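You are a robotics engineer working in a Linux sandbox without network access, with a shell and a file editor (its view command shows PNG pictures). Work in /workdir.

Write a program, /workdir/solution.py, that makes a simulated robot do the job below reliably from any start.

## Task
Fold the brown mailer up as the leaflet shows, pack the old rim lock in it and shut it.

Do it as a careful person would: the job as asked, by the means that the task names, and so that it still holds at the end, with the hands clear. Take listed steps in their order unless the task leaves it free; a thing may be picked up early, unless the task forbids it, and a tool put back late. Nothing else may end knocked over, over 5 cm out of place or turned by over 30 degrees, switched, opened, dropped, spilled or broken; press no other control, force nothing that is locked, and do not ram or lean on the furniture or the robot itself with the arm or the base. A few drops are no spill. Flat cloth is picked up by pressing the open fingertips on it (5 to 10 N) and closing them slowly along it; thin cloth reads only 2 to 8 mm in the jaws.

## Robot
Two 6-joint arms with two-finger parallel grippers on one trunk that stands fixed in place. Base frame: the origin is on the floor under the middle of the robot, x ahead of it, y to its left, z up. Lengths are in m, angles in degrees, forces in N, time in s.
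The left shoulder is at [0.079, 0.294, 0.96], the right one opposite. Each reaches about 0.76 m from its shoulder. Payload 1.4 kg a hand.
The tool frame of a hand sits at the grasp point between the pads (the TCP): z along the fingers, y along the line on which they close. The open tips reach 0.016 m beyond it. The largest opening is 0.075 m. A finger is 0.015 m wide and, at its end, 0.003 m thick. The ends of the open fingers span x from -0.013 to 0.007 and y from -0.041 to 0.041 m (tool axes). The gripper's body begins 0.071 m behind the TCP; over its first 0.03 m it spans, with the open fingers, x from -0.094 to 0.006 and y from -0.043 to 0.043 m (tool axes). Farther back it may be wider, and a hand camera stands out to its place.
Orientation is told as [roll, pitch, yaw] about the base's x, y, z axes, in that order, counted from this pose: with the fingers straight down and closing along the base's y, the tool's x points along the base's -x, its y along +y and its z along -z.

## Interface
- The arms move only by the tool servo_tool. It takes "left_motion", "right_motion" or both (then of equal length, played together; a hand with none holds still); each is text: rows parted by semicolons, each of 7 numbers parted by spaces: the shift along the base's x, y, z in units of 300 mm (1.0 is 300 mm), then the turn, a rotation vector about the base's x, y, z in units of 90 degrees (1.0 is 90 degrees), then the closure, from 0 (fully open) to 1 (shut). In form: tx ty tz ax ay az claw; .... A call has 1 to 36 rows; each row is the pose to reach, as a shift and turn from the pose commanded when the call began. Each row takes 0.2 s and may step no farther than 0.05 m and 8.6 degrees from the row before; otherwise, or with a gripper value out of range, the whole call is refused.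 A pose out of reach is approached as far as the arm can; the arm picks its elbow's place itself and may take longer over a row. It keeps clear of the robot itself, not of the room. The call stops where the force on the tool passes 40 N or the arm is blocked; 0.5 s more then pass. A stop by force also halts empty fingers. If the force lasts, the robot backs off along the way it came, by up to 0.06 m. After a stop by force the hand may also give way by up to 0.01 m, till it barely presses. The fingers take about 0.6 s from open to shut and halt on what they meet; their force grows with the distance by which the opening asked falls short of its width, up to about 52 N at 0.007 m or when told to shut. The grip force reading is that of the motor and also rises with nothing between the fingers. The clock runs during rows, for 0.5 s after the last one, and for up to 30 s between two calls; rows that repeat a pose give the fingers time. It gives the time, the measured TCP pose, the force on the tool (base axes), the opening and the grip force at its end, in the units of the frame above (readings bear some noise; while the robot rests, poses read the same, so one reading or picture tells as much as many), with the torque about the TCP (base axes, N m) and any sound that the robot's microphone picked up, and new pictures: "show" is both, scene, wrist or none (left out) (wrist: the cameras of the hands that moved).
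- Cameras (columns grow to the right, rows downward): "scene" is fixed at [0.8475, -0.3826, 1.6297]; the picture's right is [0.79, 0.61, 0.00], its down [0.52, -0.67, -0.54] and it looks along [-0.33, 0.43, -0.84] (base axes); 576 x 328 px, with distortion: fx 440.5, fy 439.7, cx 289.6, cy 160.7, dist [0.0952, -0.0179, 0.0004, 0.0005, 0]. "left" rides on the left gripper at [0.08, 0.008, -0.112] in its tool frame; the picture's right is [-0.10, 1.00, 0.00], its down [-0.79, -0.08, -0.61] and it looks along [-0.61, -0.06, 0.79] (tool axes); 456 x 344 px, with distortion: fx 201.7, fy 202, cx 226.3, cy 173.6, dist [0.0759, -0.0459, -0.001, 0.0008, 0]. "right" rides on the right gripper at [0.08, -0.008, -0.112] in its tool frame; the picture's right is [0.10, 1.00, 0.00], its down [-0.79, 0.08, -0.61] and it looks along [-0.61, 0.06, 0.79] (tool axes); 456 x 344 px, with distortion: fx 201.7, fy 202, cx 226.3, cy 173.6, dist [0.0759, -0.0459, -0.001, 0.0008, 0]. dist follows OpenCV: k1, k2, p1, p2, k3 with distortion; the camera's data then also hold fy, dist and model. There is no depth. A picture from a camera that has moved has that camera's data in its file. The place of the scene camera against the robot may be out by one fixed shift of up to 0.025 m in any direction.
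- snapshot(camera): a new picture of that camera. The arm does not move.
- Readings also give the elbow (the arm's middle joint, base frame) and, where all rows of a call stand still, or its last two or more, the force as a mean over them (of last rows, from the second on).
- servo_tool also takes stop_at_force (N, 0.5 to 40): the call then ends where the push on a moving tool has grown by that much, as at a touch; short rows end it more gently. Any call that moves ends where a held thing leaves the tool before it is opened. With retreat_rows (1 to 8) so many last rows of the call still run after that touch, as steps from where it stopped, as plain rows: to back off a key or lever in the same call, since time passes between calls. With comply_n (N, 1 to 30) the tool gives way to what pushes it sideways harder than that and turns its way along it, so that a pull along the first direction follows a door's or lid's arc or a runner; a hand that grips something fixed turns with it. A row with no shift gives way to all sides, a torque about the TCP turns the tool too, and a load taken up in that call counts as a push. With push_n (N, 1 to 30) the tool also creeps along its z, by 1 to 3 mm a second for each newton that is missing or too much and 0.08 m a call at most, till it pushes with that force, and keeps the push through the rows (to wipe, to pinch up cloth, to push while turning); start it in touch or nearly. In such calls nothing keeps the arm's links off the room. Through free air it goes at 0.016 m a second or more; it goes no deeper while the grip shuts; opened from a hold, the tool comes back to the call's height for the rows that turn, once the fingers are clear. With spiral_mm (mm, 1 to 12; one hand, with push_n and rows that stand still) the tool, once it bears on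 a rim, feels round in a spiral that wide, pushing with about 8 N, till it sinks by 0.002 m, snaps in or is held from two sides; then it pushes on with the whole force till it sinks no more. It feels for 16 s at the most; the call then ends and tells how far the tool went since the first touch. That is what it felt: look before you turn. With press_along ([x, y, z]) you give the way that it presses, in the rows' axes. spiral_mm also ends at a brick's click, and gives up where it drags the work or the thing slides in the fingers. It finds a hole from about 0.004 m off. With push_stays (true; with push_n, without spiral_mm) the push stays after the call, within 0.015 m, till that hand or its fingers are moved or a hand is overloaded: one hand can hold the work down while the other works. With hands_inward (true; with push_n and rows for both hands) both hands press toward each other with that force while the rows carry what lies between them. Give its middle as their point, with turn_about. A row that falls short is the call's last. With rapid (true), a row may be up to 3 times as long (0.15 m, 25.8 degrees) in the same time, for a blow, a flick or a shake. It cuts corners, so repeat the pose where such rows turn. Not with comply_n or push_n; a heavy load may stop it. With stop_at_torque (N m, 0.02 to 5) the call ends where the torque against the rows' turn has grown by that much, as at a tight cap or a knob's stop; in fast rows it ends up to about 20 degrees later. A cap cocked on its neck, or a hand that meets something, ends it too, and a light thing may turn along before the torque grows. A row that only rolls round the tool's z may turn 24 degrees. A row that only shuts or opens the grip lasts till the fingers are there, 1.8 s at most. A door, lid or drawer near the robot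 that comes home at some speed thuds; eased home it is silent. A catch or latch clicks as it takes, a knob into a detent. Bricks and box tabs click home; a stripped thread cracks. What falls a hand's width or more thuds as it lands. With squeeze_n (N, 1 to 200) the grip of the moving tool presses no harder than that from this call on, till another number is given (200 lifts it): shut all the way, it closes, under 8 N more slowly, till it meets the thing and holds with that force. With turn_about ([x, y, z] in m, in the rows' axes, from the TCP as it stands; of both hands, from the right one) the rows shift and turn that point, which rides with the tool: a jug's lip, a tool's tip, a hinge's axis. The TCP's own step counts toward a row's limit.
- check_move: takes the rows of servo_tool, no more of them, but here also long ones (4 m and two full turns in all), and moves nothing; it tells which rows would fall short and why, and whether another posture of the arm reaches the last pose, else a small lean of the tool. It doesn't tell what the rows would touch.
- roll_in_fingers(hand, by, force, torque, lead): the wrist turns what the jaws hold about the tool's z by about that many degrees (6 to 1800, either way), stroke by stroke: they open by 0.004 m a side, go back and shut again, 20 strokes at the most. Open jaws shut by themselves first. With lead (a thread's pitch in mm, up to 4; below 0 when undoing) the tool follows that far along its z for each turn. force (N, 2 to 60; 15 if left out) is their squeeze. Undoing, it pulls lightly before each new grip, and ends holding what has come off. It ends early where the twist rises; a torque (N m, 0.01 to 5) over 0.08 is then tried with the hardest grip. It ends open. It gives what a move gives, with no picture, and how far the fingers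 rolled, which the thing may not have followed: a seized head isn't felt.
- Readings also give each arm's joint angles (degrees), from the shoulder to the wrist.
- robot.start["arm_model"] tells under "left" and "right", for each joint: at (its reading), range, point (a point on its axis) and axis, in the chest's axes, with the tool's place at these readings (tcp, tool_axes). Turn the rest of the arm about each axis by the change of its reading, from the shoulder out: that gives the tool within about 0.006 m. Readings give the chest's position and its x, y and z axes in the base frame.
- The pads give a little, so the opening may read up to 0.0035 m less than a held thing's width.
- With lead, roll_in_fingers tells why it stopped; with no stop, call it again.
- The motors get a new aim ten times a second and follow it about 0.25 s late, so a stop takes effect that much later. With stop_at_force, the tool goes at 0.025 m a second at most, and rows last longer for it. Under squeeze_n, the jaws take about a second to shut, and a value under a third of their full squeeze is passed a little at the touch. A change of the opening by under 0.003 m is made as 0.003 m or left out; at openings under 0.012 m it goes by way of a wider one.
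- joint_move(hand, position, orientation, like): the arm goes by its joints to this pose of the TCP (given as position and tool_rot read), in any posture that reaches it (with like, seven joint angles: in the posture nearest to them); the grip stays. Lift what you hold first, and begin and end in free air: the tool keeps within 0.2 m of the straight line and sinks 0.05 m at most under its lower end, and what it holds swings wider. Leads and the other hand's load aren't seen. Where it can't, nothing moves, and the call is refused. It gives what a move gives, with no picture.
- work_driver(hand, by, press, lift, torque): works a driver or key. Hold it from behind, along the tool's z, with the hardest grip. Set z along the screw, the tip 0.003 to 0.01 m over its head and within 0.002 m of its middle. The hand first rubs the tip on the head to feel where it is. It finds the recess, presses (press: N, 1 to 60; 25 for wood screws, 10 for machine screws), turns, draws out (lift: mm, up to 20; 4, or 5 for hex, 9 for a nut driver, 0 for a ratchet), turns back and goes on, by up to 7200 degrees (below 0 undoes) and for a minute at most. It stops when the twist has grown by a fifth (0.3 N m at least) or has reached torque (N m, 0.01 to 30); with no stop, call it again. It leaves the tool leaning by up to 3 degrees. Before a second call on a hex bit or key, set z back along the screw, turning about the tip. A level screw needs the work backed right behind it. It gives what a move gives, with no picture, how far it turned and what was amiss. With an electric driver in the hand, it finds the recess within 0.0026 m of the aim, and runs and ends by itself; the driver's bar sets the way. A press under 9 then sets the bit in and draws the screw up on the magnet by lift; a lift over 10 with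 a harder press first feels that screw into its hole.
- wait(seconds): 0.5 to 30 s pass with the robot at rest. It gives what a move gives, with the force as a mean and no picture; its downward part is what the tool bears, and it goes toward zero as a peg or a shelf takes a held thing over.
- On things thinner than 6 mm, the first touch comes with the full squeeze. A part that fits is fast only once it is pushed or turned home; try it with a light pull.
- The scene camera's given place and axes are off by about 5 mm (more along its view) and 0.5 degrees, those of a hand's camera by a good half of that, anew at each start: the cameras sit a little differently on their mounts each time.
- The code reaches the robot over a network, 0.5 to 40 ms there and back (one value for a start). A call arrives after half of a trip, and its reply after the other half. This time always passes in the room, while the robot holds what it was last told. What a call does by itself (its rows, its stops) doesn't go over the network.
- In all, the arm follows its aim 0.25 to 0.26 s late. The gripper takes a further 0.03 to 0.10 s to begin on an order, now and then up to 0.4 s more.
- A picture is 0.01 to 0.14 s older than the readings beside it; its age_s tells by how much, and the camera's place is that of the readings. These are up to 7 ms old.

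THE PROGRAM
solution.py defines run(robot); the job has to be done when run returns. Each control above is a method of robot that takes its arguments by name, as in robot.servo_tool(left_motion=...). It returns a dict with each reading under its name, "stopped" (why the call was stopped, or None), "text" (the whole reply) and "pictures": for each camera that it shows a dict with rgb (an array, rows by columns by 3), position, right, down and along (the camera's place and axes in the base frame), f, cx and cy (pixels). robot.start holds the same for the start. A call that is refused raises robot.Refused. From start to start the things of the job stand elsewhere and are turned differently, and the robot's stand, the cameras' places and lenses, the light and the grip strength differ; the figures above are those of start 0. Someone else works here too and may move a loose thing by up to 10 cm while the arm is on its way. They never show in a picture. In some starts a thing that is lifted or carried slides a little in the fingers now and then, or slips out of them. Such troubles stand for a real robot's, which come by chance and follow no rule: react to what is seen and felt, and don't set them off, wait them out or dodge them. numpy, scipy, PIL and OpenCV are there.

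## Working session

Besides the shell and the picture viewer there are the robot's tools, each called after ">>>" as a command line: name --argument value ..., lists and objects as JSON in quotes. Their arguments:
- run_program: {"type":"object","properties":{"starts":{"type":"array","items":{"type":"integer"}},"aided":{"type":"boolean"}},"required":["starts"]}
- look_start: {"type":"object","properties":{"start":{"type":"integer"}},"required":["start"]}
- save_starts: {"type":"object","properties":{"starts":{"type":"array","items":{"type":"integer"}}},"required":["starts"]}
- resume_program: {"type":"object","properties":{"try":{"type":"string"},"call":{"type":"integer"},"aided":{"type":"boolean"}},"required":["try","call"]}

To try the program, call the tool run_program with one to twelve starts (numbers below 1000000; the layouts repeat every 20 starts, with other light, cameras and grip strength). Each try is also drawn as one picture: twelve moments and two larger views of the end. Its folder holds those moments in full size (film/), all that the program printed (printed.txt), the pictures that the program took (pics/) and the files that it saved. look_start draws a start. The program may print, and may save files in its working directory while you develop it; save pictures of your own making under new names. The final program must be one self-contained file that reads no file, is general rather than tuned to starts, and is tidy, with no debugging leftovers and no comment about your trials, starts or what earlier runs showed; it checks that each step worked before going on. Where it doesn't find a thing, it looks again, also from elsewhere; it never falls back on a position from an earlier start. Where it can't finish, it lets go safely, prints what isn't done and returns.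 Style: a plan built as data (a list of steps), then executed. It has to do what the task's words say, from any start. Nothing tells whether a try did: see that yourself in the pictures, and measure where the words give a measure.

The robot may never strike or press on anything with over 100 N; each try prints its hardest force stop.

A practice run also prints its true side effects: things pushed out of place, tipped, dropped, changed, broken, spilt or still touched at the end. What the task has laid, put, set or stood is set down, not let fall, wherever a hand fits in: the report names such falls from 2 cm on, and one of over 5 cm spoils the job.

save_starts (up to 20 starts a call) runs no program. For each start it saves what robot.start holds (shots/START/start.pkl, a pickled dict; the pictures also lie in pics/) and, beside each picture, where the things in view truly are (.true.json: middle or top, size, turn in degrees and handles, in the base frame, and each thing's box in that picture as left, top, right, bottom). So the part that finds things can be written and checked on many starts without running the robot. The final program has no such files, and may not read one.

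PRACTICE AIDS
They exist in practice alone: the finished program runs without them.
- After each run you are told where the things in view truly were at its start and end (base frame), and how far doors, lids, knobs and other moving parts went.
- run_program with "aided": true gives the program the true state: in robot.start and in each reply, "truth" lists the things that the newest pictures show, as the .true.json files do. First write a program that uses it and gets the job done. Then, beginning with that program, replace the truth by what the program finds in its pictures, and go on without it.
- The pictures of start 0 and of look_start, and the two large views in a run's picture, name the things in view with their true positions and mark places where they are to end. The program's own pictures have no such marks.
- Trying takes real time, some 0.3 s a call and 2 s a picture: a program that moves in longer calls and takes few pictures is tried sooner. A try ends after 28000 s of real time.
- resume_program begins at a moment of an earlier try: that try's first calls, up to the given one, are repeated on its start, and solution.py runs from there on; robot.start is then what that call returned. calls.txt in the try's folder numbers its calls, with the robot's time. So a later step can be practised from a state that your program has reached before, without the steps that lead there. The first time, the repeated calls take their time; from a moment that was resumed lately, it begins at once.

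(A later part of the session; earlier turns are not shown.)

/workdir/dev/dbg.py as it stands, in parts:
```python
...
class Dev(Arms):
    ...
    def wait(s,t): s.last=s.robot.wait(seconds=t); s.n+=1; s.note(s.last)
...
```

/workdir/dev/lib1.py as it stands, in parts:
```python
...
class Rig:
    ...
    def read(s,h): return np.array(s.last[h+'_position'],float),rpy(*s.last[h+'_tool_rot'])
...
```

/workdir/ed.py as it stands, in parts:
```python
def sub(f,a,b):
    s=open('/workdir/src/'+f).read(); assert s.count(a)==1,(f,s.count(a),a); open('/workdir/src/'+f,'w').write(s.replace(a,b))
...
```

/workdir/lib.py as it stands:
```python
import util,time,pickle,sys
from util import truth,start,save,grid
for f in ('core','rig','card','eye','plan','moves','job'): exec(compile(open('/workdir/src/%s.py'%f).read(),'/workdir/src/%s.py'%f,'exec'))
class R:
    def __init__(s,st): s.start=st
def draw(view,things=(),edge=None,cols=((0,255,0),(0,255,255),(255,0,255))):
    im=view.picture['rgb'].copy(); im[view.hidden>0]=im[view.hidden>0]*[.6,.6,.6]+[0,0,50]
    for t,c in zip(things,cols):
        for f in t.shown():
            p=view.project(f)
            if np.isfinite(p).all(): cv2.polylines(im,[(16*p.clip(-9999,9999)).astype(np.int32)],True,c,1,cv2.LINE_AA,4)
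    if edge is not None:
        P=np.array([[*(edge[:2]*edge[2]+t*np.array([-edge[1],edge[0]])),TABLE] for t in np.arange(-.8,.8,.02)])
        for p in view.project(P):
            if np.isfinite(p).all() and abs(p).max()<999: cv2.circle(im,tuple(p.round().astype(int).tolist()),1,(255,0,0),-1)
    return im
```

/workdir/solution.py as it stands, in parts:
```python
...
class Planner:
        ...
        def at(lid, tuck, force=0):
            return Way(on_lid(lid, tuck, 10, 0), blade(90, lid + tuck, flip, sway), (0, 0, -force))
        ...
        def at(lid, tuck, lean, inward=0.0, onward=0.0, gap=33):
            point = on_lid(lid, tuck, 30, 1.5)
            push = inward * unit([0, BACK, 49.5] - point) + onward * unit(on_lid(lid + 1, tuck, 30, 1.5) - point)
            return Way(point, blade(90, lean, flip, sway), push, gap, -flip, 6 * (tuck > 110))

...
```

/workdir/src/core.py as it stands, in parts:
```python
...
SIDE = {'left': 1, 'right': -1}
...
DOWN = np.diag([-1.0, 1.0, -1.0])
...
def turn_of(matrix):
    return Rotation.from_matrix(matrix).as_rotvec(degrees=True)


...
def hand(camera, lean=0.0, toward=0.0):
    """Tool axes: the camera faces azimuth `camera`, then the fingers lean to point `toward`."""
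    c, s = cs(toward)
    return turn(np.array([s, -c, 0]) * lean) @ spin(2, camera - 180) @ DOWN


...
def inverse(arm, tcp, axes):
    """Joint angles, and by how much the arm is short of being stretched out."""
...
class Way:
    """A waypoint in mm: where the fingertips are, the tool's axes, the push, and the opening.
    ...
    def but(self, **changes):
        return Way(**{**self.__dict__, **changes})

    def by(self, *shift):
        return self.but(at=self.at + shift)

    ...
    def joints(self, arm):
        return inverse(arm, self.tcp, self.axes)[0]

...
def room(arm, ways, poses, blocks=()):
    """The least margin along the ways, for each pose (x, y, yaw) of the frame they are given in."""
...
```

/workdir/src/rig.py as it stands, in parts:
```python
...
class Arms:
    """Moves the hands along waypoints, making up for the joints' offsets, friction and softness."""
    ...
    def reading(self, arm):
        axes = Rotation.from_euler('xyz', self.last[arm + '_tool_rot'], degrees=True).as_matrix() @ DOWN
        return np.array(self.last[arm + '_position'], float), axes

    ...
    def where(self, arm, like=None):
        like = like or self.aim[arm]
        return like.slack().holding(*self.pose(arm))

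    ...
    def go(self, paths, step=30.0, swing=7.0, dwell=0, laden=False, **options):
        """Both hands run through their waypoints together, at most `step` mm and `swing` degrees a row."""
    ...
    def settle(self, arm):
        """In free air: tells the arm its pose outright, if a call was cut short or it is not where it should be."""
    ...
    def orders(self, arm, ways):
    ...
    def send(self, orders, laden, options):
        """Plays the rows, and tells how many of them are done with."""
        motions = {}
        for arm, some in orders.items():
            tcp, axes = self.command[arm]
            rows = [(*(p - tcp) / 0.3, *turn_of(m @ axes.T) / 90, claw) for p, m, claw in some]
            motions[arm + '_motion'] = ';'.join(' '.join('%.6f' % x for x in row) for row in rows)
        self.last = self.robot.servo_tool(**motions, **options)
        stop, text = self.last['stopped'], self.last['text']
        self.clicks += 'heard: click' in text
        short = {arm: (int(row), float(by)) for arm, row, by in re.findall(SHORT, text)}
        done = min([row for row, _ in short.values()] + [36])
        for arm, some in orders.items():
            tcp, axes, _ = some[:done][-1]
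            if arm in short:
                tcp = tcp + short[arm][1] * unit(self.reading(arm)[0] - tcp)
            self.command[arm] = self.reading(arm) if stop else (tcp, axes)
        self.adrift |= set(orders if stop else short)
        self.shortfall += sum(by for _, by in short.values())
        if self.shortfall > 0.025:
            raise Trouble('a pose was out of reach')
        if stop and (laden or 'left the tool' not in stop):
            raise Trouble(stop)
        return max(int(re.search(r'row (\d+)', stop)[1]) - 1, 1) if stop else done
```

```bash
cd /workdir; awk '$1>=331 && $1<=476' runs/067_start3/trace.txt | grep -v "^MARK\|^ carried\|^ >\|look\|lock" | grep "=" | cut -c1-170 
```

```text
  340 t554 box(396 72 -160) |r(27 -54 13) e(1 5 -2) w2 fr=88 ba=78
  342 t559 box(440 25 -84) |r(23 -51 22) e(-3 0 3) w2 fr=82 tilt=7
  344 t561 box(442 25 -83) |r(21 -55 22) e(0 -2 0) w75 fr=57 tilt=0
  356 t580 box(447 24 -84) |l(-27 -53 15) e(0 7 0) w2 fr=88
  363 t590 box(448 24 -84) |r(61 -33 15) e(-1 -4 -1) w0 |l(-27 -55 14) e(0 6 -1) w2 rfe=155
  365 t592 box(448 24 -84) |r(61 -31 16) e(-1 -3 0) w0 rfe=151
  367 t601 box(448 24 -84) |r(152 -22 99) e(2 1 -2) w0 |l(-27 -55 14) e(0 6 -1) w2 rfe=89
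  370 t606 box(453 25 -84) |l(-30 -60 13) e(-3 0 -2) w75 fr=57
  381 t620 box(453 23 -85) |l(-26 -55 14) e(1 2 -1) w2 fr=88 ba=76
  388 t631 box(451 21 -86) |r(57 28 21) e(-2 3 5) w0 |l(-27 -55 13) e(0 0 -2) w2 ba=73 rbe=141
  389 t632 box(451 21 -86) |r(58 26 17) e(-1 1 1) w0 rbe=139
  391 t641 box(451 21 -86) |r(148 21 100) e(1 -1 -1) w0 |l(-27 -55 13) e(0 0 -2) w2 rbe=82
  394 t646 box(455 22 -86) |l(-26 -62 11) e(0 -3 -2) w75 fr=57
  406 t665 box(456 22 -86) |r(26 -51 14) e(0 5 -1) w2 fr=88
  413 t675 box(456 22 -86) |l(-62 26 20) e(1 3 4) w0 |r(26 -52 13) e(0 4 -2) w2 lbe=144
  416 t684 box(456 22 -86) |l(-152 14 99) e(-1 -4 -2) w0 |r(26 -52 13) e(0 4 -2) w2 lbe=85
  419 t690 box(462 23 -86) |r(27 -58 13) e(0 1 0) w75 fr=57
  431 t710 box(464 22 -86) |l(-43 -54 16) e(1 5 1) w2 fr=88
  437 t717 box(463 24 -86) |l(-47 -52 27) e(0 6 2) w2 lo=12 tilt=13
  439 t721 box(464 25 -85) |l(-45 -55 13) e(-3 3 -2) w2 lo=1 ro=17 rt=8 ri=7 tilt=0
  440 t726 box(464 25 -85) |r(63 -2 22) e(1 1 2) w52 |l(-45 -55 14) e(-3 3 -1) w2 rbe=89 ro=88 rt=59 ri=90
  441 t727 box(463 24 -86) |r(85 0 25) e(-2 1 -3) w8 ro=90 ri=122
  443 t730 box(463 24 -86) |r(83 -2 24) e(-4 -1 -4) w14 ba=75 rt=48 ri=120
  444 t732 box(463 24 -86) |r(83 -2 7) e(-3 -1 -3) w13 rt=51 ri=122
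  445 t734 box(461 23 -86) |r(82 -1 19) e(-4 -2 -9) w16 fr=92 rt=47 tilt=3
  446 t736 box(462 23 -86) |r(82 -1 27) e(-4 -1 -1) w19 fr=89 ba=77 ri=115 tilt=0
  450 t741 box(462 23 -86) |r(86 1 30) e(0 1 2) w8 rt=54 ri=124
  452 t743 box(462 23 -86) |r(85 -2 27) e(0 -3 -1) w9 rt=56 ri=122
  453 t746 box(462 23 -86) |r(86 -6 1) e(0 -6 -9) w9 rt=59
  454 t748 box(462 22 -86) |r(82 -2 26) e(-3 -2 -2) w18 rt=50 ri=114
  456 t750 box(462 22 -86) |r(81 -1 27) e(-3 -1 -1) w18 ri=112
  458 t752 box(462 22 -86) |r(85 0 28) e(1 0 0) w8 ba=79 rt=56 ri=123
  460 t755 box(462 22 -86) |r(85 -5 24) e(0 -5 -4) w8 rt=60 ri=120
  461 t758 box(462 22 -86) |r(87 -8 -2) e(2 -9 -12) w9 rt=62 ri=118
  462 t760 box(462 22 -86) |r(81 -1 25) e(-3 -1 -3) w18 rt=54 ri=110
  467 t767 box(462 22 -86) |r(82 -1 63) e(0 -1 -3) w0 rbe=82 ro=55 rt=34 ri=73
  468 t770 box(462 22 -86) |r(80 -1 52) e(-3 -1 1) w0 ri=84
  469 t771 box(462 22 -86) |r(81 0 100) e(-1 0 -1) w0 ro=52 ri=72
  472 t778 box(467 22 -87) |l(-43 -59 16) e(1 1 2) w75 fr=57
```

```bash
cd /workdir; grep -h "stopped" runs/06[3-7]*/out.txt | grep -v TROUBLE | cut -c1-140 | sed 's/; the comm.*//' | sort -k5 | head -30; awk '$1>=564 && $1<=571' runs/067_start3/trace.txt | cut -c1-150
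cat > dev/e27.py <<'EOF'
def run(robot):
    A=Arms(robot)
    def P(*a): print(*a,file=open('out.txt','a'))
    def rep(tag,arm='right',cmd=None):
        c=cmd or A.command[arm]; r=A.reading(arm)
        P(tag,'lead %.0f'%(1000*math.dist(c[0],r[0])),'ang %.0f'%np.linalg.norm(turn_of(c[1]@r[1].T)),'q',(inverse(arm,*c)[0]-inverse(arm,*r)[0]).round(0).astype(int),'F',np.round(A.last[arm+'_wrist_force']).astype(int),'at',A.where(arm).at.round().astype(int))
    def tryg(tag,paths,**k):
        try: A.go(paths,**k); rep(tag); return True
        except Trouble as e:
            w=paths['right']; w=w if isinstance(w,Way) else w[-1]
            P(tag,'STOP',str(e)[:90]); rep('  ',cmd=A.orders('right',[w])[0][:2]); return False
    L=Way((400,150,3),hand(0,10,180))
    A.go({'left':[L.by(0,0,120),L.by(0,0,10),L,L.but(push=(0,0,-10))]},step=20); rep('left','left')
    for cam,sway in ((0,10),(0,38),(45,25)):
        W=Way((600,-60,0),hand(cam,sway,cam+180))
        P('==',cam,sway,room('right',[W.but(push=(0,0,-20))],(0,0,0)))
        A.go({'right':[W.by(0,0,120)]}); A.settle('right'); A.go({'right':[W.by(0,0,10),W]},step=20)
        for f in (8,12,16,20,24,28):
            w=W.but(push=(0,0,-f))
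            if not tryg('press %d'%f,{'right':w}): break
            if f in(20,24):
                A.last=robot.wait(seconds=5); P('wait',A.last['stopped'],A.last['text'][:100].replace('\n','|')); rep('w'); rep('wl','left')
            if f in(12,16):
                if not tryg(' slide',{'right':[w.but(push=(0,.4*f,-f)),w.by(0,50,0).but(push=(0,.4*f,-f))]},step=15): break
                if not tryg(' back',{'right':[w.by(0,50,0).but(push=(0,-.4*f,-f)),w.but(push=(0,-.4*f,-f)),w]},step=15): break
        rep('left','left')
        A.go({'right':[A.where('right'),W.by(0,0,120)]}); rep('up')
    A.go({'left':[L,L.by(0,0,50)]}); rep('left up','left')
EOF
cat src/core.py src/rig.py dev/e27.py > solution.py
```

```text
    566 stopped in row 10 (left hand): the force on the tool passed its limit at 40 N (the readings are from after the stop)
    151 stopped in row 10 (right hand): the arm was blocked (hand on something outside)
    779 stopped in row 11 (right hand): the arm was blocked
    92 stopped in row 12 (right hand): the arm was blocked (hand on something outside)
    817 stopped in row 3 (right hand): the held thing left the tool
    164 stopped in row 36 (left hand): the arm was blocked (hand on something outside)
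    596 stopped in row 4 (right hand): the held thing left the tool
    378 stopped in row 5 (right hand): the held thing left the tool
    300 stopped in row 6 (right hand): the arm was blocked (hand on something outside)
    56 stopped in row 6 (right hand): the arm was blocked (hand on something outside)
<run_path>.Trouble: stopped in row 6 (right hand): the arm was blocked (hand on something outside)
<run_path>.Trouble: stopped in row 6 (right hand): the arm was blocked (hand on something outside)
    62 stopped in row 7 (right hand): the arm was blocked (hand on something outside)
    672 stopped in row 8 (right hand): the arm was blocked
    121 stopped in row 9 (right hand): the arm was blocked (hand on something outside)
  564 t919 box(470 14 -90) |l(-88 -6 27) e(-1 -2 -1) w8 
  565 t921 box(470 14 -90) |l(-90 -10 22) e(-3 -6 -6) w9 
  566 t923 box(472 14 -90) |l(-87 -7 5) e(0 -1 -5) w9 lt=61 li=118
    566 stopped in row 10 (left hand): the force on the tool passed its limit at 40 N (the readings are from after the stop); the commande
  567 t924 box(472 14 -90) |l(-87 -7 5) e(0 0 0) w9 
  568 t925 box(472 13 -90) |l(-92 -7 5) e(-4 0 0) w34 lt=58 li=112
  569 t927 box(471 16 -89) |l(-88 -28 84) e(-3 -9 -7) w34 lbe=85 lo=52 lt=36 li=72
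  570 t928 box(494 36 -89) |r(46 -51 33) e(-18 25 21) w2 fr=76 tilt=11
  571 t928 box(503 32 -84) |r(36 -63 33) e(-16 26 20) w27 fr=58 tilt=0
```

>>> run_program --starts '[3]' --aided true

```text
start 3: the program crashed; ended at 8 s after 3 calls; force stops 0; side effects: none; picture: runs/068_start3/film.png
truly, at the start (base frame, m): brown mailer middle [0.392, -0.008, 0.741], turned -16.0 degrees; old rim lock middle [0.588, -0.172, 0.75], turned 35.0 degrees; brown mailer inside top [0.393, -0.004, 0.743], turned -16.0 degrees; brown mailer front wall middle [0.373, -0.078, 0.741], turned to 0.0 degrees (shut 90.0, open 0.0); brown mailer left back ear middle [0.31, 0.09, 0.741], turned to 0.0 degrees (shut 90.0, open 0.0); brown mailer left inner wall middle [0.232, 0.037, 0.741], turned to 0.0 degrees (shut 90.0, open 0.0); brown mailer left wall top middle [0.258, 0.03, 0.741], turned to -0.0 degrees (shut 90.0, open 0.0); brown mailer left outer wall middle [0.284, 0.023, 0.741], turned to -0.0 degrees (shut 90.0, open 0.0); brown mailer left front ear middle [0.271, -0.048, 0.741], turned to -0.0 degrees (shut 90.0, open 0.0); brown mailer right front ear middle [0.475, -0.106, 0.741], turned to -0.0 degrees (shut 90.0, open 0.0); brown mailer left lid wing middle [0.341, 0.159, 0.741], turned to 0.0 degrees (shut 90.0, open 0.0); brown mailer back wall middle [0.412, 0.063, 0.741], turned to -0.0 degrees (shut 90.0, open 0.0); brown mailer lid middle [0.432, 0.132, 0.741], turned to -0.0 degrees (shut 90.0, open 0.0); brown mailer right outer wall middle [0.501, -0.038, 0.741], turned to -0.0 degrees (shut 90.0, open 0.0); brown mailer right wall top middle [0.527, -0.045, 0.741], turned to 0.0 degrees (shut 90.0, open 0.0); brown mailer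 tuck flap middle [0.45, 0.198, 0.741], turned to -0.0 degrees (shut 90.0, open 0.0)
truly, at the end (base frame, m): brown mailer middle [0.392, -0.008, 0.741], turned -16.0 degrees; old rim lock middle [0.588, -0.172, 0.75], turned 35.0 degrees; brown mailer inside top [0.393, -0.004, 0.743], turned -16.0 degrees; brown mailer left lid wing middle [0.341, 0.159, 0.741], turned to 0.0 degrees (shut 90.0, open 0.0); brown mailer lid middle [0.432, 0.132, 0.741], turned to -0.0 degrees (shut 90.0, open 0.0); brown mailer back wall middle [0.412, 0.063, 0.741], turned to -0.0 degrees (shut 90.0, open 0.0); brown mailer left back ear middle [0.31, 0.09, 0.741], turned to 0.0 degrees (shut 90.0, open 0.0); brown mailer tuck flap middle [0.45, 0.198, 0.741], turned to -0.0 degrees (shut 90.0, open 0.0); brown mailer right lid wing middle [0.522, 0.108, 0.741], turned to 0.0 degrees (shut 90.0, open 0.0); brown mailer left outer wall middle [0.284, 0.023, 0.741], turned to -0.0 degrees (shut 90.0, open 0.0); brown mailer left wall top middle [0.258, 0.03, 0.741], turned to -0.0 degrees (shut 90.0, open 0.0); brown mailer right back ear middle [0.514, 0.033, 0.741], turned to 0.0 degrees (shut 90.0, open 0.0); brown mailer left inner wall middle [0.232, 0.037, 0.741], turned to 0.0 degrees (shut 90.0, open 0.0); brown mailer front wall middle [0.373, -0.078, 0.741], turned to 0.0 degrees (shut 90.0, open 0.0); brown mailer right outer wall middle [0.501, -0.038, 0.741], turned to -0.0 degrees (shut 90.0, open 0.0); brown mailer left front ear middle [0.271, -0.048, 0.741], turned to -0.0 degrees (shut 90.0, open 0.0)
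truly, parts that move: brown mailer front wall turns from 90 (shut) to 0 (open) degrees: 0 at the start, 0 to 0 on the way, 0 at the end; brown mailer left back ear turns from 90 (shut) to 0 (open) degrees: 0 at the start, 0 to 0 on the way, 0 at the end; brown mailer left inner wall turns from 90 (shut) to 0 (open) degrees: 0 at the start, 0 to 0 on the way, 0 at the end; brown mailer left wall top turns from 90 (shut) to 0 (open) degrees: -0 at the start, -0 to -0 on the way, -0 at the end; brown mailer left outer wall turns from 90 (shut) to 0 (open) degrees: -0 at the start, -0 to -0 on the way, -0 at the end; brown mailer left front ear turns from 90 (shut) to 0 (open) degrees: -0 at the start, -0 to -0 on the way, -0 at the end; brown mailer right front ear turns from 90 (shut) to 0 (open) degrees: -0 at the start, -0 to -0 on the way, -0 at the end; brown mailer left lid wing turns from 90 (shut) to 0 (open) degrees: 0 at the start, 0 to 0 on the way, 0 at the end
Traceback (most recent call last):
  File "solution.py", line 419, in run
    A.go({'left':[L.by(0,0,120),L.by(0,0,10),L,L.but(push=(0,0,-10))]},step=20); rep('left','left')
    ~~~~^^^^^^^^^^^^^^^^^^^^^^^^^^^^^^^^^^^^^^^^^^^^^^^^^^^^^^^^^^^^^^^^^^^^^^^
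  File "solution.py", line 318, in go
    done = self.send({arm: some[:36] for arm, some in orders.items()}, laden, options)
  File "solution.py", line 403, in send
    raise Trouble('a pose was out of reach')
<run_path>.Trouble: a pose was out of reach
```

```bash
cd /workdir; sed -i 's/hand(0,10,180))/hand(180,10,0))/; s/((0,10),(0,38),(45,25))/((180,10),(180,38),(225,25))/' dev/e27.py
cat > /tmp/p.py <<'EOF'
from ed import *
sub('rig',"""            self.command[arm] = self.reading(arm) if stop else (tcp, axes)
        self.adrift |= set(orders if stop else short)
""","""            self.command[arm] = tcp, axes
        self.command.update({arm: self.reading(arm) for arm in SIDE if stop})
        self.adrift |= set(SIDE if stop else short)
""")
EOF
cat ed.py; PYTHONPATH=. python /tmp/p.py; cat src/core.py src/rig.py dev/e27.py > solution.py
```

```text
def sub(f,a,b):
    s=open('/workdir/src/'+f).read(); assert s.count(a)==1,(f,s.count(a),a); open('/workdir/src/'+f,'w').write(s.replace(a,b))
def cut(f,a,b,new):
    s=open('/workdir/src/'+f).read(); assert s.count(a)==1,(f,s.count(a),a); i=s.index(a); j=s.index(b,i+1) if b else len(s); open('/workdir/src/'+f,'w').write(s[:i]+new+s[j:])Traceback (most recent call last):
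  File "/tmp/p.py", line 2, in <module>
    sub('rig',"""            self.command[arm] = self.reading(arm) if stop else (tcp, axes)
    ~~~^^^^^^^^^^^^^^^^^^^^^^^^^^^^^^^^^^^^^^^^^^^^^^^^^^^^^^^^^^^^^^^^^^^^^^^^^^^^^^^^^^^^
            self.adrift |= set(orders if stop else short)
            ^^^^^^^^^^^^^^^^^^^^^^^^^^^^^^^^^^^^^^^^^^^^^
    ...<2 lines>...
            self.adrift |= set(SIDE if stop else short)
            ^^^^^^^^^^^^^^^^^^^^^^^^^^^^^^^^^^^^^^^^^^^
    """)
    ^^^^
  File "/workdir/ed.py", line 2, in sub
    s=open('/workdir/src/'+f).read(); assert s.count(a)==1,(f,s.count(a),a); open('/workdir/src/'+f,'w').write(s.replace(a,b))
      ~~~~^^^^^^^^^^^^^^^^^^^
FileNotFoundError: [Errno 2] No such file or directory: '/workdir/src/rig'
```

>>> run_program --starts '[3]' --aided true

```text
start 3: the program crashed; ended at 41 s after 22 calls; force stops 0; side effects: lock mailer lid is still touched; picture: runs/069_start3/film.png
truly, at the start (base frame, m): brown mailer middle [0.392, -0.008, 0.741], turned -16.0 degrees; old rim lock middle [0.588, -0.172, 0.75], turned 35.0 degrees; brown mailer inside top [0.393, -0.004, 0.743], turned -16.0 degrees; brown mailer front wall middle [0.373, -0.078, 0.741], turned to 0.0 degrees (shut 90.0, open 0.0); brown mailer left back ear middle [0.31, 0.09, 0.741], turned to 0.0 degrees (shut 90.0, open 0.0); brown mailer left inner wall middle [0.232, 0.037, 0.741], turned to 0.0 degrees (shut 90.0, open 0.0); brown mailer left wall top middle [0.258, 0.03, 0.741], turned to -0.0 degrees (shut 90.0, open 0.0); brown mailer left outer wall middle [0.284, 0.023, 0.741], turned to -0.0 degrees (shut 90.0, open 0.0); brown mailer left front ear middle [0.271, -0.048, 0.741], turned to -0.0 degrees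 (shut 90.0, open 0.0); brown mailer right front ear middle [0.475, -0.106, 0.741], turned to -0.0 degrees (shut 90.0, open 0.0); brown mailer left lid wing middle [0.341, 0.159, 0.741], turned to 0.0 degrees (shut 90.0, open 0.0); brown mailer back wall middle [0.412, 0.063, 0.741], turned to -0.0 degrees (shut 90.0, open 0.0); brown mailer lid middle [0.432, 0.132, 0.741], turned to -0.0 degrees (shut 90.0, open 0.0); brown mailer right outer wall middle [0.501, -0.038, 0.741], turned to -0.0 degrees (shut 90.0, open 0.0); brown mailer right wall top middle [0.527, -0.045, 0.741], turned to 0.0 degrees (shut 90.0, open 0.0); brown mailer tuck flap middle [0.45, 0.198, 0.741], turned to -0.0 degrees (shut 90.0, open 0.0)
truly, at the end (base frame, m): brown mailer middle [0.392, -0.008, 0.742], turned -16.0 degrees; old rim lock middle [0.588, -0.172, 0.75], turned 35.0 degrees; brown mailer inside top [0.394, -0.004, 0.743], turned -16.0 degrees; brown mailer lid middle [0.432, 0.132, 0.741], turned to 0.0 degrees (shut 90.0, open 0.0); brown mailer left lid wing middle [0.342, 0.159, 0.742], turned to 0.0 degrees (shut 90.0, open 0.0); brown mailer tuck flap middle [0.45, 0.198, 0.742], turned to 0.0 degrees (shut 90.0, open 0.0); brown mailer back wall middle [0.412, 0.063, 0.742], turned to -0.0 degrees (shut 90.0, open 0.0); brown mailer left back ear middle [0.31, 0.09, 0.742], turned to 0.0 degrees (shut 90.0, open 0.0); brown mailer right lid wing middle [0.523, 0.108, 0.742], turned to 0.0 degrees (shut 90.0, open 0.0); brown mailer right inner wall middle [0.553, -0.053, 0.742], turned to 0.1 degrees (shut 90.0, open 0.0); brown mailer right back ear middle [0.514, 0.033, 0.742], turned to -0.0 degrees (shut 90.0, open 0.0); brown mailer right wall top middle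 [0.527, -0.045, 0.742], turned to -0.0 degrees (shut 90.0, open 0.0); brown mailer left outer wall middle [0.284, 0.023, 0.742], turned to 0.0 degrees (shut 90.0, open 0.0); brown mailer left wall top middle [0.258, 0.03, 0.742], turned to -0.0 degrees (shut 90.0, open 0.0); brown mailer right outer wall middle [0.501, -0.038, 0.742], turned to -0.0 degrees (shut 90.0, open 0.0); brown mailer left inner wall middle [0.232, 0.037, 0.742], turned to -0.0 degrees (shut 90.0, open 0.0)
truly, parts that move: brown mailer front wall turns from 90 (shut) to 0 (open) degrees: 0 at the start, 0 to 0 on the way, 0 at the end; brown mailer left back ear turns from 90 (shut) to 0 (open) degrees: 0 at the start, 0 to 0 on the way, 0 at the end; brown mailer left inner wall turns from 90 (shut) to 0 (open) degrees: 0 at the start, 0 to 0 on the way, -0 at the end; brown mailer left wall top turns from 90 (shut) to 0 (open) degrees: -0 at the start, -0 to -0 on the way, -0 at the end; brown mailer left outer wall turns from 90 (shut) to 0 (open) degrees: -0 at the start, -0 to -0 on the way, 0 at the end; brown mailer left front ear turns from 90 (shut) to 0 (open) degrees: -0 at the start, -0 to -0 on the way, -0 at the end; brown mailer right front ear turns from 90 (shut) to 0 (open) degrees: -0 at the start, -0 to -0 on the way, -0 at the end; brown mailer left lid wing turns from 90 (shut) to 0 (open) degrees: 0 at the start, 0 to 0 on the way, 0 at the end
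Traceback (most recent call last):
  File "solution.py", line 423, in run
    A.go({'right':[W.by(0,0,120)]}); A.settle('right'); A.go({'right':[W.by(0,0,10),W]},step=20)
                                                        ~~~~^^^^^^^^^^^^^^^^^^^^^^^^^^^^^^^^^^^^
  File "solution.py", line 318, in go
    done = self.send({arm: some[:36] for arm, some in orders.items()}, laden, options)
  File "solution.py", line 405, in send
    raise Trouble(stop)
<run_path>.Trouble: stopped in row 7 (right hand): the arm was blocked; the commanded pose is now the measured one
```

```bash
cd /workdir; cat runs/069*/out.txt
```

```text
left lead 32 ang 5 q [0 3 1 0 1 0] F [ 0  0 13] at [398 151   3]
== 180 10 [-117.43220684]
press 8 lead 56 ang 8 q [0 5 1 2 0 0] F [-1 -1 11] at [551 -81   3]
press 12 lead 78 ang 12 q [0 7 1 4 0 0] F [ 2  1 14] at [551 -81   2]
 slide lead 94 ang 13 q [ 4 10 -6  6 -8  3] F [ 5 -7 15] at [547 -72   2]
 back lead 73 ang 11 q [0 6 2 3 0 0] F [ 0  0 15] at [549 -81   2]
press 16 lead 94 ang 15 q [0 8 2 5 0 0] F [ 0  2 17] at [549 -82   1]
 slide lead 114 ang 16 q [ 4  9  1  4 -9  3] F [ 5 -8 18] at [546 -71   1]
 back lead 94 ang 15 q [ 0  7  3  4  0 -1] F [ 0  1 17] at [548 -82   1]
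press 20 lead 113 ang 18 q [ 0  9  2  6  0 -1] F [ 2  2 20] at [546 -82  -1]
wait None time: 28.5|left_position: [0.3962, 0.1511, 0.7579]|left_tool_rot: [0.2, -10.0, -0.2]|left_wrist_forc
w lead 113 ang 18 q [ 0 10  1  7  0 -1] F [ 0  2 21] at [546 -82  -1]
wl lead 33 ang 5 q [0 3 1 0 1 0] F [-2  0 12] at [398 151   3]
press 24 lead 133 ang 21 q [ 0 10  5  6  1 -1] F [ 0  1 24] at [545 -83  -2]
wait stopped (right hand): the arm was blocked (hand on something outside); the commanded pose is now the measured one time: 30.5|left_position: [0.3963, 0.1499, 0.76]|left_tool_rot: [0.0, -10.0, -0.2]|left_wrist_force:
w lead 144 ang 23 q [ 0 11  5  7  1 -1] F [2 0 2] at [552 -79   5]
wl lead 35 ang 5 q [0 4 1 0 1 0] F [1 0 1] at [398 150   5]
press 28 lead 163 ang 27 q [ 0 18 -4 14  1 -1] F [7 4 2] at [550 -79   5]
left lead 35 ang 5 q [0 4 1 0 1 0] F [ 0 -1  1] at [399 150   5]
up lead 91 ang 20 q [ 0  7 -3 16  1 -1] F [-2 -1  0] at [600 -58 168]
== 180 38 [106.82432016]
```

```bash
cd /workdir; cat > ed.py <<'EOF'
def path(f): return '/workdir/src/'+f+('' if f.endswith('.py') else '.py')
def sub(f,a,b):
    s=open(path(f)).read(); assert s.count(a)==1,(f,s.count(a),a); open(path(f),'w').write(s.replace(a,b))
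def cut(f,a,b,new):
    s=open(path(f)).read(); assert s.count(a)==1,(f,s.count(a),a); i=s.index(a); j=s.index(b,i+1) if b else len(s); open(path(f),'w').write(s[:i]+new+s[j:])
EOF
PYTHONPATH=. python /tmp/p.py
cat > dev/e27.py <<'EOF'
def run(robot):
    A=Arms(robot)
    def P(*a): print(*a,file=open('out.txt','a'))
    def rep(tag,arm='right',cmd=None):
        c=cmd or A.command[arm]; r=A.reading(arm)
        P(tag,'t%.1f lead %.0f'%(A.last['time'],1000*math.dist(c[0],r[0])),'ang %.0f'%np.linalg.norm(turn_of(c[1]@r[1].T)),'q',(inverse(arm,*c)[0]-inverse(arm,*r)[0]).round(0).astype(int),'F',np.round(A.last[arm+'_wrist_force']).astype(int),'at',A.where(arm).at.round().astype(int))
    def tryg(tag,paths,**k):
        try: A.go(paths,**k); rep(tag); return True
        except Trouble as e:
            P(tag,'STOP t%.1f'%A.last['time'],str(e)[:75]); return False
    A.go({'left':Way((300,560,300),DOWN)})
    for xy,cam,sway in (((290,235),240,25),((290,235),240,38),((290,235),285,25),((290,235),195,25),((420,-190),200,10)):
        W=Way((*xy,0),hand(cam,sway,cam+180))
        P('==',xy,cam,sway,room('right',[W.but(push=(0,0,-20))],(0,0,0)),W.joints('right').round())
        if not tryg('over',{'right':[W.by(0,0,120)]}): continue
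        A.settle('right'); tryg('down',{'right':[W.by(0,0,10),W]},step=20)
        for f in (12,16,20,24,28):
            w=W.but(push=(0,0,-f))
            if not tryg('press %d'%f,{'right':w}): break
            if f>12:
                A.last=robot.wait(seconds=6)
                if A.last['stopped']: P('wait',A.last['time'],A.last['stopped'][:70]); A.command={h:A.reading(h) for h in SIDE}; break
            if f in(12,16):
                if not tryg(' slide',{'right':[w.but(push=(0,-.4*f,-f)),w.by(0,-60,0).but(push=(0,-.4*f,-f))]},step=15): break
                if not tryg(' back',{'right':[w.by(0,-60,0).but(push=(0,.4*f,-f)),w.but(push=(0,.4*f,-f)),w]},step=15): break
        tryg('up',{'right':[A.where('right'),W.by(0,0,120)]})
EOF
cat src/core.py src/rig.py dev/e27.py > solution.py
```

```text
(no output)
```

>>> run_program --starts '[3]' --aided true

```text
start 3: the program crashed; ended at 4 s after 2 calls; force stops 0; side effects: none; picture: runs/070_start3/film.png
truly, at the start (base frame, m): brown mailer middle [0.392, -0.008, 0.741], turned -16.0 degrees; old rim lock middle [0.588, -0.172, 0.75], turned 35.0 degrees; brown mailer inside top [0.393, -0.004, 0.743], turned -16.0 degrees; brown mailer front wall middle [0.373, -0.078, 0.741], turned to 0.0 degrees (shut 90.0, open 0.0); brown mailer left back ear middle [0.31, 0.09, 0.741], turned to 0.0 degrees (shut 90.0, open 0.0); brown mailer left inner wall middle [0.232, 0.037, 0.741], turned to 0.0 degrees (shut 90.0, open 0.0); brown mailer left wall top middle [0.258, 0.03, 0.741], turned to -0.0 degrees (shut 90.0, open 0.0); brown mailer left outer wall middle [0.284, 0.023, 0.741], turned to -0.0 degrees (shut 90.0, open 0.0); brown mailer left front ear middle [0.271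, -0.048, 0.741], turned to -0.0 degrees (shut 90.0, open 0.0); brown mailer right front ear middle [0.475, -0.106, 0.741], turned to -0.0 degrees (shut 90.0, open 0.0); brown mailer left lid wing middle [0.341, 0.159, 0.741], turned to 0.0 degrees (shut 90.0, open 0.0); brown mailer back wall middle [0.412, 0.063, 0.741], turned to -0.0 degrees (shut 90.0, open 0.0); brown mailer lid middle [0.432, 0.132, 0.741], turned to -0.0 degrees (shut 90.0, open 0.0); brown mailer right outer wall middle [0.501, -0.038, 0.741], turned to -0.0 degrees (shut 90.0, open 0.0); brown mailer right wall top middle [0.527, -0.045, 0.741], turned to 0.0 degrees (shut 90.0, open 0.0); brown mailer tuck flap middle [0.45, 0.198, 0.741], turned to -0.0 degrees (shut 90.0, open 0.0)
truly, at the end (base frame, m): brown mailer middle [0.392, -0.008, 0.741], turned -16.0 degrees; old rim lock middle [0.588, -0.172, 0.75], turned 35.0 degrees; brown mailer inside top [0.393, -0.004, 0.743], turned -16.0 degrees; brown mailer front wall middle [0.373, -0.078, 0.741], turned to 0.0 degrees (shut 90.0, open 0.0); brown mailer left front ear middle [0.271, -0.048, 0.741], turned to -0.0 degrees (shut 90.0, open 0.0); brown mailer right front ear middle [0.475, -0.106, 0.741], turned to -0.0 degrees (shut 90.0, open 0.0); brown mailer left outer wall middle [0.284, 0.023, 0.741], turned to -0.0 degrees (shut 90.0, open 0.0); brown mailer right outer wall middle [0.501, -0.038, 0.741], turned to -0.0 degrees (shut 90.0, open 0.0); brown mailer left wall top middle [0.258, 0.03, 0.741], turned to -0.0 degrees (shut 90.0, open 0.0); brown mailer right wall top middle [0.527, -0.045, 0.741], turned to 0.0 degrees (shut 90.0, open 0.0); brown mailer left inner wall middle [0.232, 0.037, 0.741], turned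 to 0.0 degrees (shut 90.0, open 0.0); brown mailer right inner wall middle [0.553, -0.053, 0.741], turned to 0.0 degrees (shut 90.0, open 0.0); brown mailer back wall middle [0.412, 0.063, 0.741], turned to -0.0 degrees (shut 90.0, open 0.0); brown mailer left back ear middle [0.31, 0.09, 0.741], turned to 0.0 degrees (shut 90.0, open 0.0); brown mailer right back ear middle [0.514, 0.033, 0.741], turned to 0.0 degrees (shut 90.0, open 0.0); brown mailer left lid wing middle [0.341, 0.159, 0.741], turned to 0.0 degrees (shut 90.0, open 0.0)
truly, parts that move: brown mailer front wall turns from 90 (shut) to 0 (open) degrees: 0 at the start, 0 to 0 on the way, 0 at the end; brown mailer left back ear turns from 90 (shut) to 0 (open) degrees: 0 at the start, 0 to 0 on the way, 0 at the end; brown mailer left inner wall turns from 90 (shut) to 0 (open) degrees: 0 at the start, 0 to 0 on the way, 0 at the end; brown mailer left wall top turns from 90 (shut) to 0 (open) degrees: -0 at the start, -0 to -0 on the way, -0 at the end; brown mailer left outer wall turns from 90 (shut) to 0 (open) degrees: -0 at the start, -0 to -0 on the way, -0 at the end; brown mailer left front ear turns from 90 (shut) to 0 (open) degrees: -0 at the start, -0 to -0 on the way, -0 at the end; brown mailer right front ear turns from 90 (shut) to 0 (open) degrees: -0 at the start, -0 to -0 on the way, -0 at the end; brown mailer left lid wing turns from 90 (shut) to 0 (open) degrees: 0 at the start, 0 to 0 on the way, 0 at the end
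Traceback (most recent call last):
  File "solution.py", line 418, in run
    A.go({'left':Way((300,560,300),DOWN)})
    ~~~~^^^^^^^^^^^^^^^^^^^^^^^^^^^^^^^^^^
  File "solution.py", line 318, in go
    done = self.send({arm: some[:36] for arm, some in orders.items()}, laden, options)
  File "solution.py", line 404, in send
    raise Trouble('a pose was out of reach')
<run_path>.Trouble: a pose was out of reach
```

```bash
cd /workdir; grep -v "^over\|^down\|^up" runs/070*/out.txt
```

```text
grep: runs/070*/out.txt: No such file or directory
```

```bash
cd /workdir; python - <<'EOF'
from lib import *
for p in ((300,500,200),(280,520,220),(250,550,200)): print(p,room('left',[Way(p,DOWN)],(0,0,0)))
for xy in ((290,235),(420,-190)):
  for cam in range(0,360,30):
    print(xy,cam,[int(room('right',[Way((*xy,z),hand(cam,sw,cam+180),(0,0,-f)) for z,f in((0,20),(120,0))],(0,0,0))[0]) for sw in (10,25,38)])
EOF
```

```text
(300, 500, 200) [40.8730588]
(280, 520, 220) [28.09584055]
(250, 550, 200) [41.85139771]
(290, 235) 0 [-143, -199, -251]
(290, 235) 30 [-143, -247, -331]
(290, 235) 60 [-171, -268, -365]
(290, 235) 90 [-143, -260, -352]
(290, 235) 120 [-143, -223, -293]
(290, 235) 150 [-143, -163, -187]
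(290, 235) 180 [-142, -93, -54]
(290, 235) 210 [-142, -35, 1]
(290, 235) 240 [-141, -8, 21]
(290, 235) 270 [-142, -19, 57]
(290, 235) 300 [-142, -64, 1]
(290, 235) 330 [-142, -131, -128]
(420, -190) 0 [-140, -149, -158]
(420, -190) 30 [-152, -159, -166]
(420, -190) 60 [-60, -81, -102]
(420, -190) 90 [31, 5, -22]
(420, -190) 120 [90, 84, 82]
(420, -190) 150 [94, 54, 26]
(420, -190) 180 [94, 37, -4]
(420, -190) 210 [94, 35, -6]
(420, -190) 240 [94, 51, 20]
(420, -190) 270 [92, 79, 75]
(420, -190) 300 [44, 17, -9]
(420, -190) 330 [-48, -70, -92]
```

```bash
cd /workdir; sed -i 's/Way((300,560,300),DOWN)/Way((250,550,200),DOWN)/; s/in (((290,235),240,25).*/in (((420,-190),180,10),((420,-190),240,25),((290,235),240,38),((290,235),270,38),((270,170),250,25)):/' dev/e27.py; cat src/core.py src/rig.py dev/e27.py > solution.py
```

```text
(no output)
```

>>> run_program --starts '[3]' --aided true

```text
start 3: the program ran to its end; ended at 131 s after 50 calls; force stops 0; side effects: none; picture: runs/071_start3/film.png
truly, at the start (base frame, m): brown mailer middle [0.392, -0.008, 0.741], turned -16.0 degrees; old rim lock middle [0.588, -0.172, 0.75], turned 35.0 degrees; brown mailer inside top [0.393, -0.004, 0.743], turned -16.0 degrees; brown mailer front wall middle [0.373, -0.078, 0.741], turned to 0.0 degrees (shut 90.0, open 0.0); brown mailer left back ear middle [0.31, 0.09, 0.741], turned to 0.0 degrees (shut 90.0, open 0.0); brown mailer left inner wall middle [0.232, 0.037, 0.741], turned to 0.0 degrees (shut 90.0, open 0.0); brown mailer left wall top middle [0.258, 0.03, 0.741], turned to -0.0 degrees (shut 90.0, open 0.0); brown mailer left outer wall middle [0.284, 0.023, 0.741], turned to -0.0 degrees (shut 90.0, open 0.0); brown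 mailer left front ear middle [0.271, -0.048, 0.741], turned to -0.0 degrees (shut 90.0, open 0.0); brown mailer right front ear middle [0.475, -0.106, 0.741], turned to -0.0 degrees (shut 90.0, open 0.0); brown mailer left lid wing middle [0.341, 0.159, 0.741], turned to 0.0 degrees (shut 90.0, open 0.0); brown mailer back wall middle [0.412, 0.063, 0.741], turned to -0.0 degrees (shut 90.0, open 0.0); brown mailer lid middle [0.432, 0.132, 0.741], turned to -0.0 degrees (shut 90.0, open 0.0); brown mailer right outer wall middle [0.501, -0.038, 0.741], turned to -0.0 degrees (shut 90.0, open 0.0); brown mailer right wall top middle [0.527, -0.045, 0.741], turned to 0.0 degrees (shut 90.0, open 0.0); brown mailer tuck flap middle [0.45, 0.198, 0.741], turned to -0.0 degrees (shut 90.0, open 0.0)
truly, at the end (base frame, m): brown mailer middle [0.392, -0.008, 0.741], turned -16.0 degrees; old rim lock middle [0.588, -0.172, 0.75], turned 35.0 degrees; brown mailer inside top [0.393, -0.004, 0.743], turned -16.0 degrees; brown mailer left back ear middle [0.31, 0.09, 0.741], turned to 0.0 degrees (shut 90.0, open 0.0); brown mailer left lid wing middle [0.341, 0.159, 0.741], turned to 0.0 degrees (shut 90.0, open 0.0); brown mailer left inner wall middle [0.232, 0.037, 0.741], turned to 0.0 degrees (shut 90.0, open 0.0); brown mailer left wall top middle [0.258, 0.03, 0.741], turned to -0.0 degrees (shut 90.0, open 0.0); brown mailer left outer wall middle [0.284, 0.023, 0.741], turned to -0.0 degrees (shut 90.0, open 0.0); brown mailer lid middle [0.432, 0.132, 0.741], turned to -0.0 degrees (shut 90.0, open 0.0); brown mailer back wall middle [0.412, 0.063, 0.741], turned to -0.0 degrees (shut 90.0, open 0.0); brown mailer tuck flap middle [0.45, 0.198, 0.741], turned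 to -0.0 degrees (shut 90.0, open 0.0); brown mailer left front ear middle [0.271, -0.048, 0.741], turned to -0.0 degrees (shut 90.0, open 0.0); brown mailer front wall middle [0.373, -0.078, 0.741], turned to 0.0 degrees (shut 90.0, open 0.0); brown mailer right lid wing middle [0.522, 0.108, 0.741], turned to 0.0 degrees (shut 90.0, open 0.0); brown mailer right back ear middle [0.514, 0.033, 0.741], turned to 0.0 degrees (shut 90.0, open 0.0); brown mailer right outer wall middle [0.501, -0.038, 0.741], turned to -0.0 degrees (shut 90.0, open 0.0)
truly, parts that move: brown mailer front wall turns from 90 (shut) to 0 (open) degrees: 0 at the start, 0 to 0 on the way, 0 at the end; brown mailer left back ear turns from 90 (shut) to 0 (open) degrees: 0 at the start, 0 to 0 on the way, 0 at the end; brown mailer left inner wall turns from 90 (shut) to 0 (open) degrees: 0 at the start, 0 to 0 on the way, 0 at the end; brown mailer left wall top turns from 90 (shut) to 0 (open) degrees: -0 at the start, -0 to -0 on the way, -0 at the end; brown mailer left outer wall turns from 90 (shut) to 0 (open) degrees: -0 at the start, -0 to -0 on the way, -0 at the end; brown mailer left front ear turns from 90 (shut) to 0 (open) degrees: -0 at the start, -0 to -0 on the way, -0 at the end; brown mailer right front ear turns from 90 (shut) to 0 (open) degrees: -0 at the start, -0 to -0 on the way, -0 at the end; brown mailer left lid wing turns from 90 (shut) to 0 (open) degrees: 0 at the start, 0 to 0 on the way, 0 at the end
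```

```bash
cd /workdir; grep -v "^over\|^down\|^up" runs/071*/out.txt
```

```text
== (420, -190) 180 10 [94.08676513] [ 16.  39. 106.  26.  93.  16.]
press 12 t8.4 lead 38 ang 5 q [0 4 2 0 0 0] F [-1 -1 14] at [ 418 -190   -1]
 slide t10.2 lead 59 ang 12 q [-2  2  2  3 10 -3] F [3 8 7] at [ 422 -227    0]
 back t12.5 lead 39 ang 6 q [ 2  3  2 -1 -4  2] F [-1 -5 11] at [ 420 -217   -1]
press 16 t13.5 lead 47 ang 7 q [ 1  4  2 -1 -5  2] F [-1 -5 16] at [ 420 -217   -1]
 slide t21.8 lead 69 ang 13 q [-3  3  3  2 10 -3] F [ 0 11 14] at [ 422 -231   -1]
 back t24.3 lead 49 ang 8 q [ 1  4  2 -1 -6  2] F [-2 -7 16] at [ 420 -221   -2]
press 20 t25.3 lead 57 ang 9 q [ 1  5  3 -1 -6  2] F [ 2 -5 21] at [ 420 -221   -2]
press 24 t32.8 lead 66 ang 10 q [ 1  6  3 -1 -6  2] F [ 3 -3 24] at [ 419 -221   -3]
press 28 t40.2 lead 73 ang 11 q [ 1  7  3 -1 -6  2] F [ 2 -2 26] at [ 417 -222   -4]
== (420, -190) 240 25 [51.02316965] [ 13.  32. 120.  10.  72. -44.]
press 12 t55.8 lead 52 ang 9 q [0 4 2 3 1 0] F [-3  0 13] at [ 418 -192    0]
 slide t57.5 lead 66 ang 14 q [-2  2  2  4 11 -1] F [2 9 8] at [ 419 -230    1]
 back t59.9 lead 47 ang 8 q [ 1  4  2  0 -5  1] F [-4 -5 17] at [ 419 -221   -1]
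press 16 t60.9 lead 60 ang 10 q [ 1  5  2  1 -5  1] F [ 0 -6 21] at [ 419 -222   -1]
 slide t69.2 lead 77 ang 16 q [-3  3  2  5 11 -1] F [ 1 10 12] at [ 419 -238    0]
 back t71.7 lead 61 ang 10 q [ 2  5  2  1 -6  1] F [-3 -6 19] at [ 418 -228   -2]
press 20 t72.7 lead 73 ang 13 q [ 1  6  3  2 -6  1] F [-2 -5 24] at [ 418 -228   -2]
press 24 t80.2 lead 82 ang 14 q [ 1  7  3  3 -5  1] F [-1 -4 28] at [ 415 -229   -5]
press 28 t87.6 lead 93 ang 16 q [ 1  7  4  4 -5  1] F [ 0 -4 29] at [ 412 -230   -7]
== (290, 235) 240 38 [21.76500316] [68. 58. 76.  8. 95.  6.]
press 12 t104.4 lead 114 ang 16 q [0 7 3 6 0 0] F [-1 -6 18] at [285 235   8]
 slide STOP t106.6 stopped in row 6 (right hand): the arm was blocked (hand on something outsi
== (290, 235) 270 38 [57.90629798] [ 63.  60.  72.  13.  74. -22.]
press 12 t115.1 lead 111 ang 16 q [0 7 3 6 2 0] F [-2 -3 17] at [288 235   8]
 slide STOP t117.4 stopped in row 6 (right hand): the arm was blocked (hand on something outsi
== (270, 170) 250 25 [9.85622731] [66. 53. 82. 21. 88. -4.]
press 12 t125.7 lead 83 ang 12 q [0 6 3 3 0 0] F [ 0  2 19] at [268 170   6]
 slide STOP t127.9 stopped in row 6 (right hand): the arm was blocked (hand on something outsi
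```

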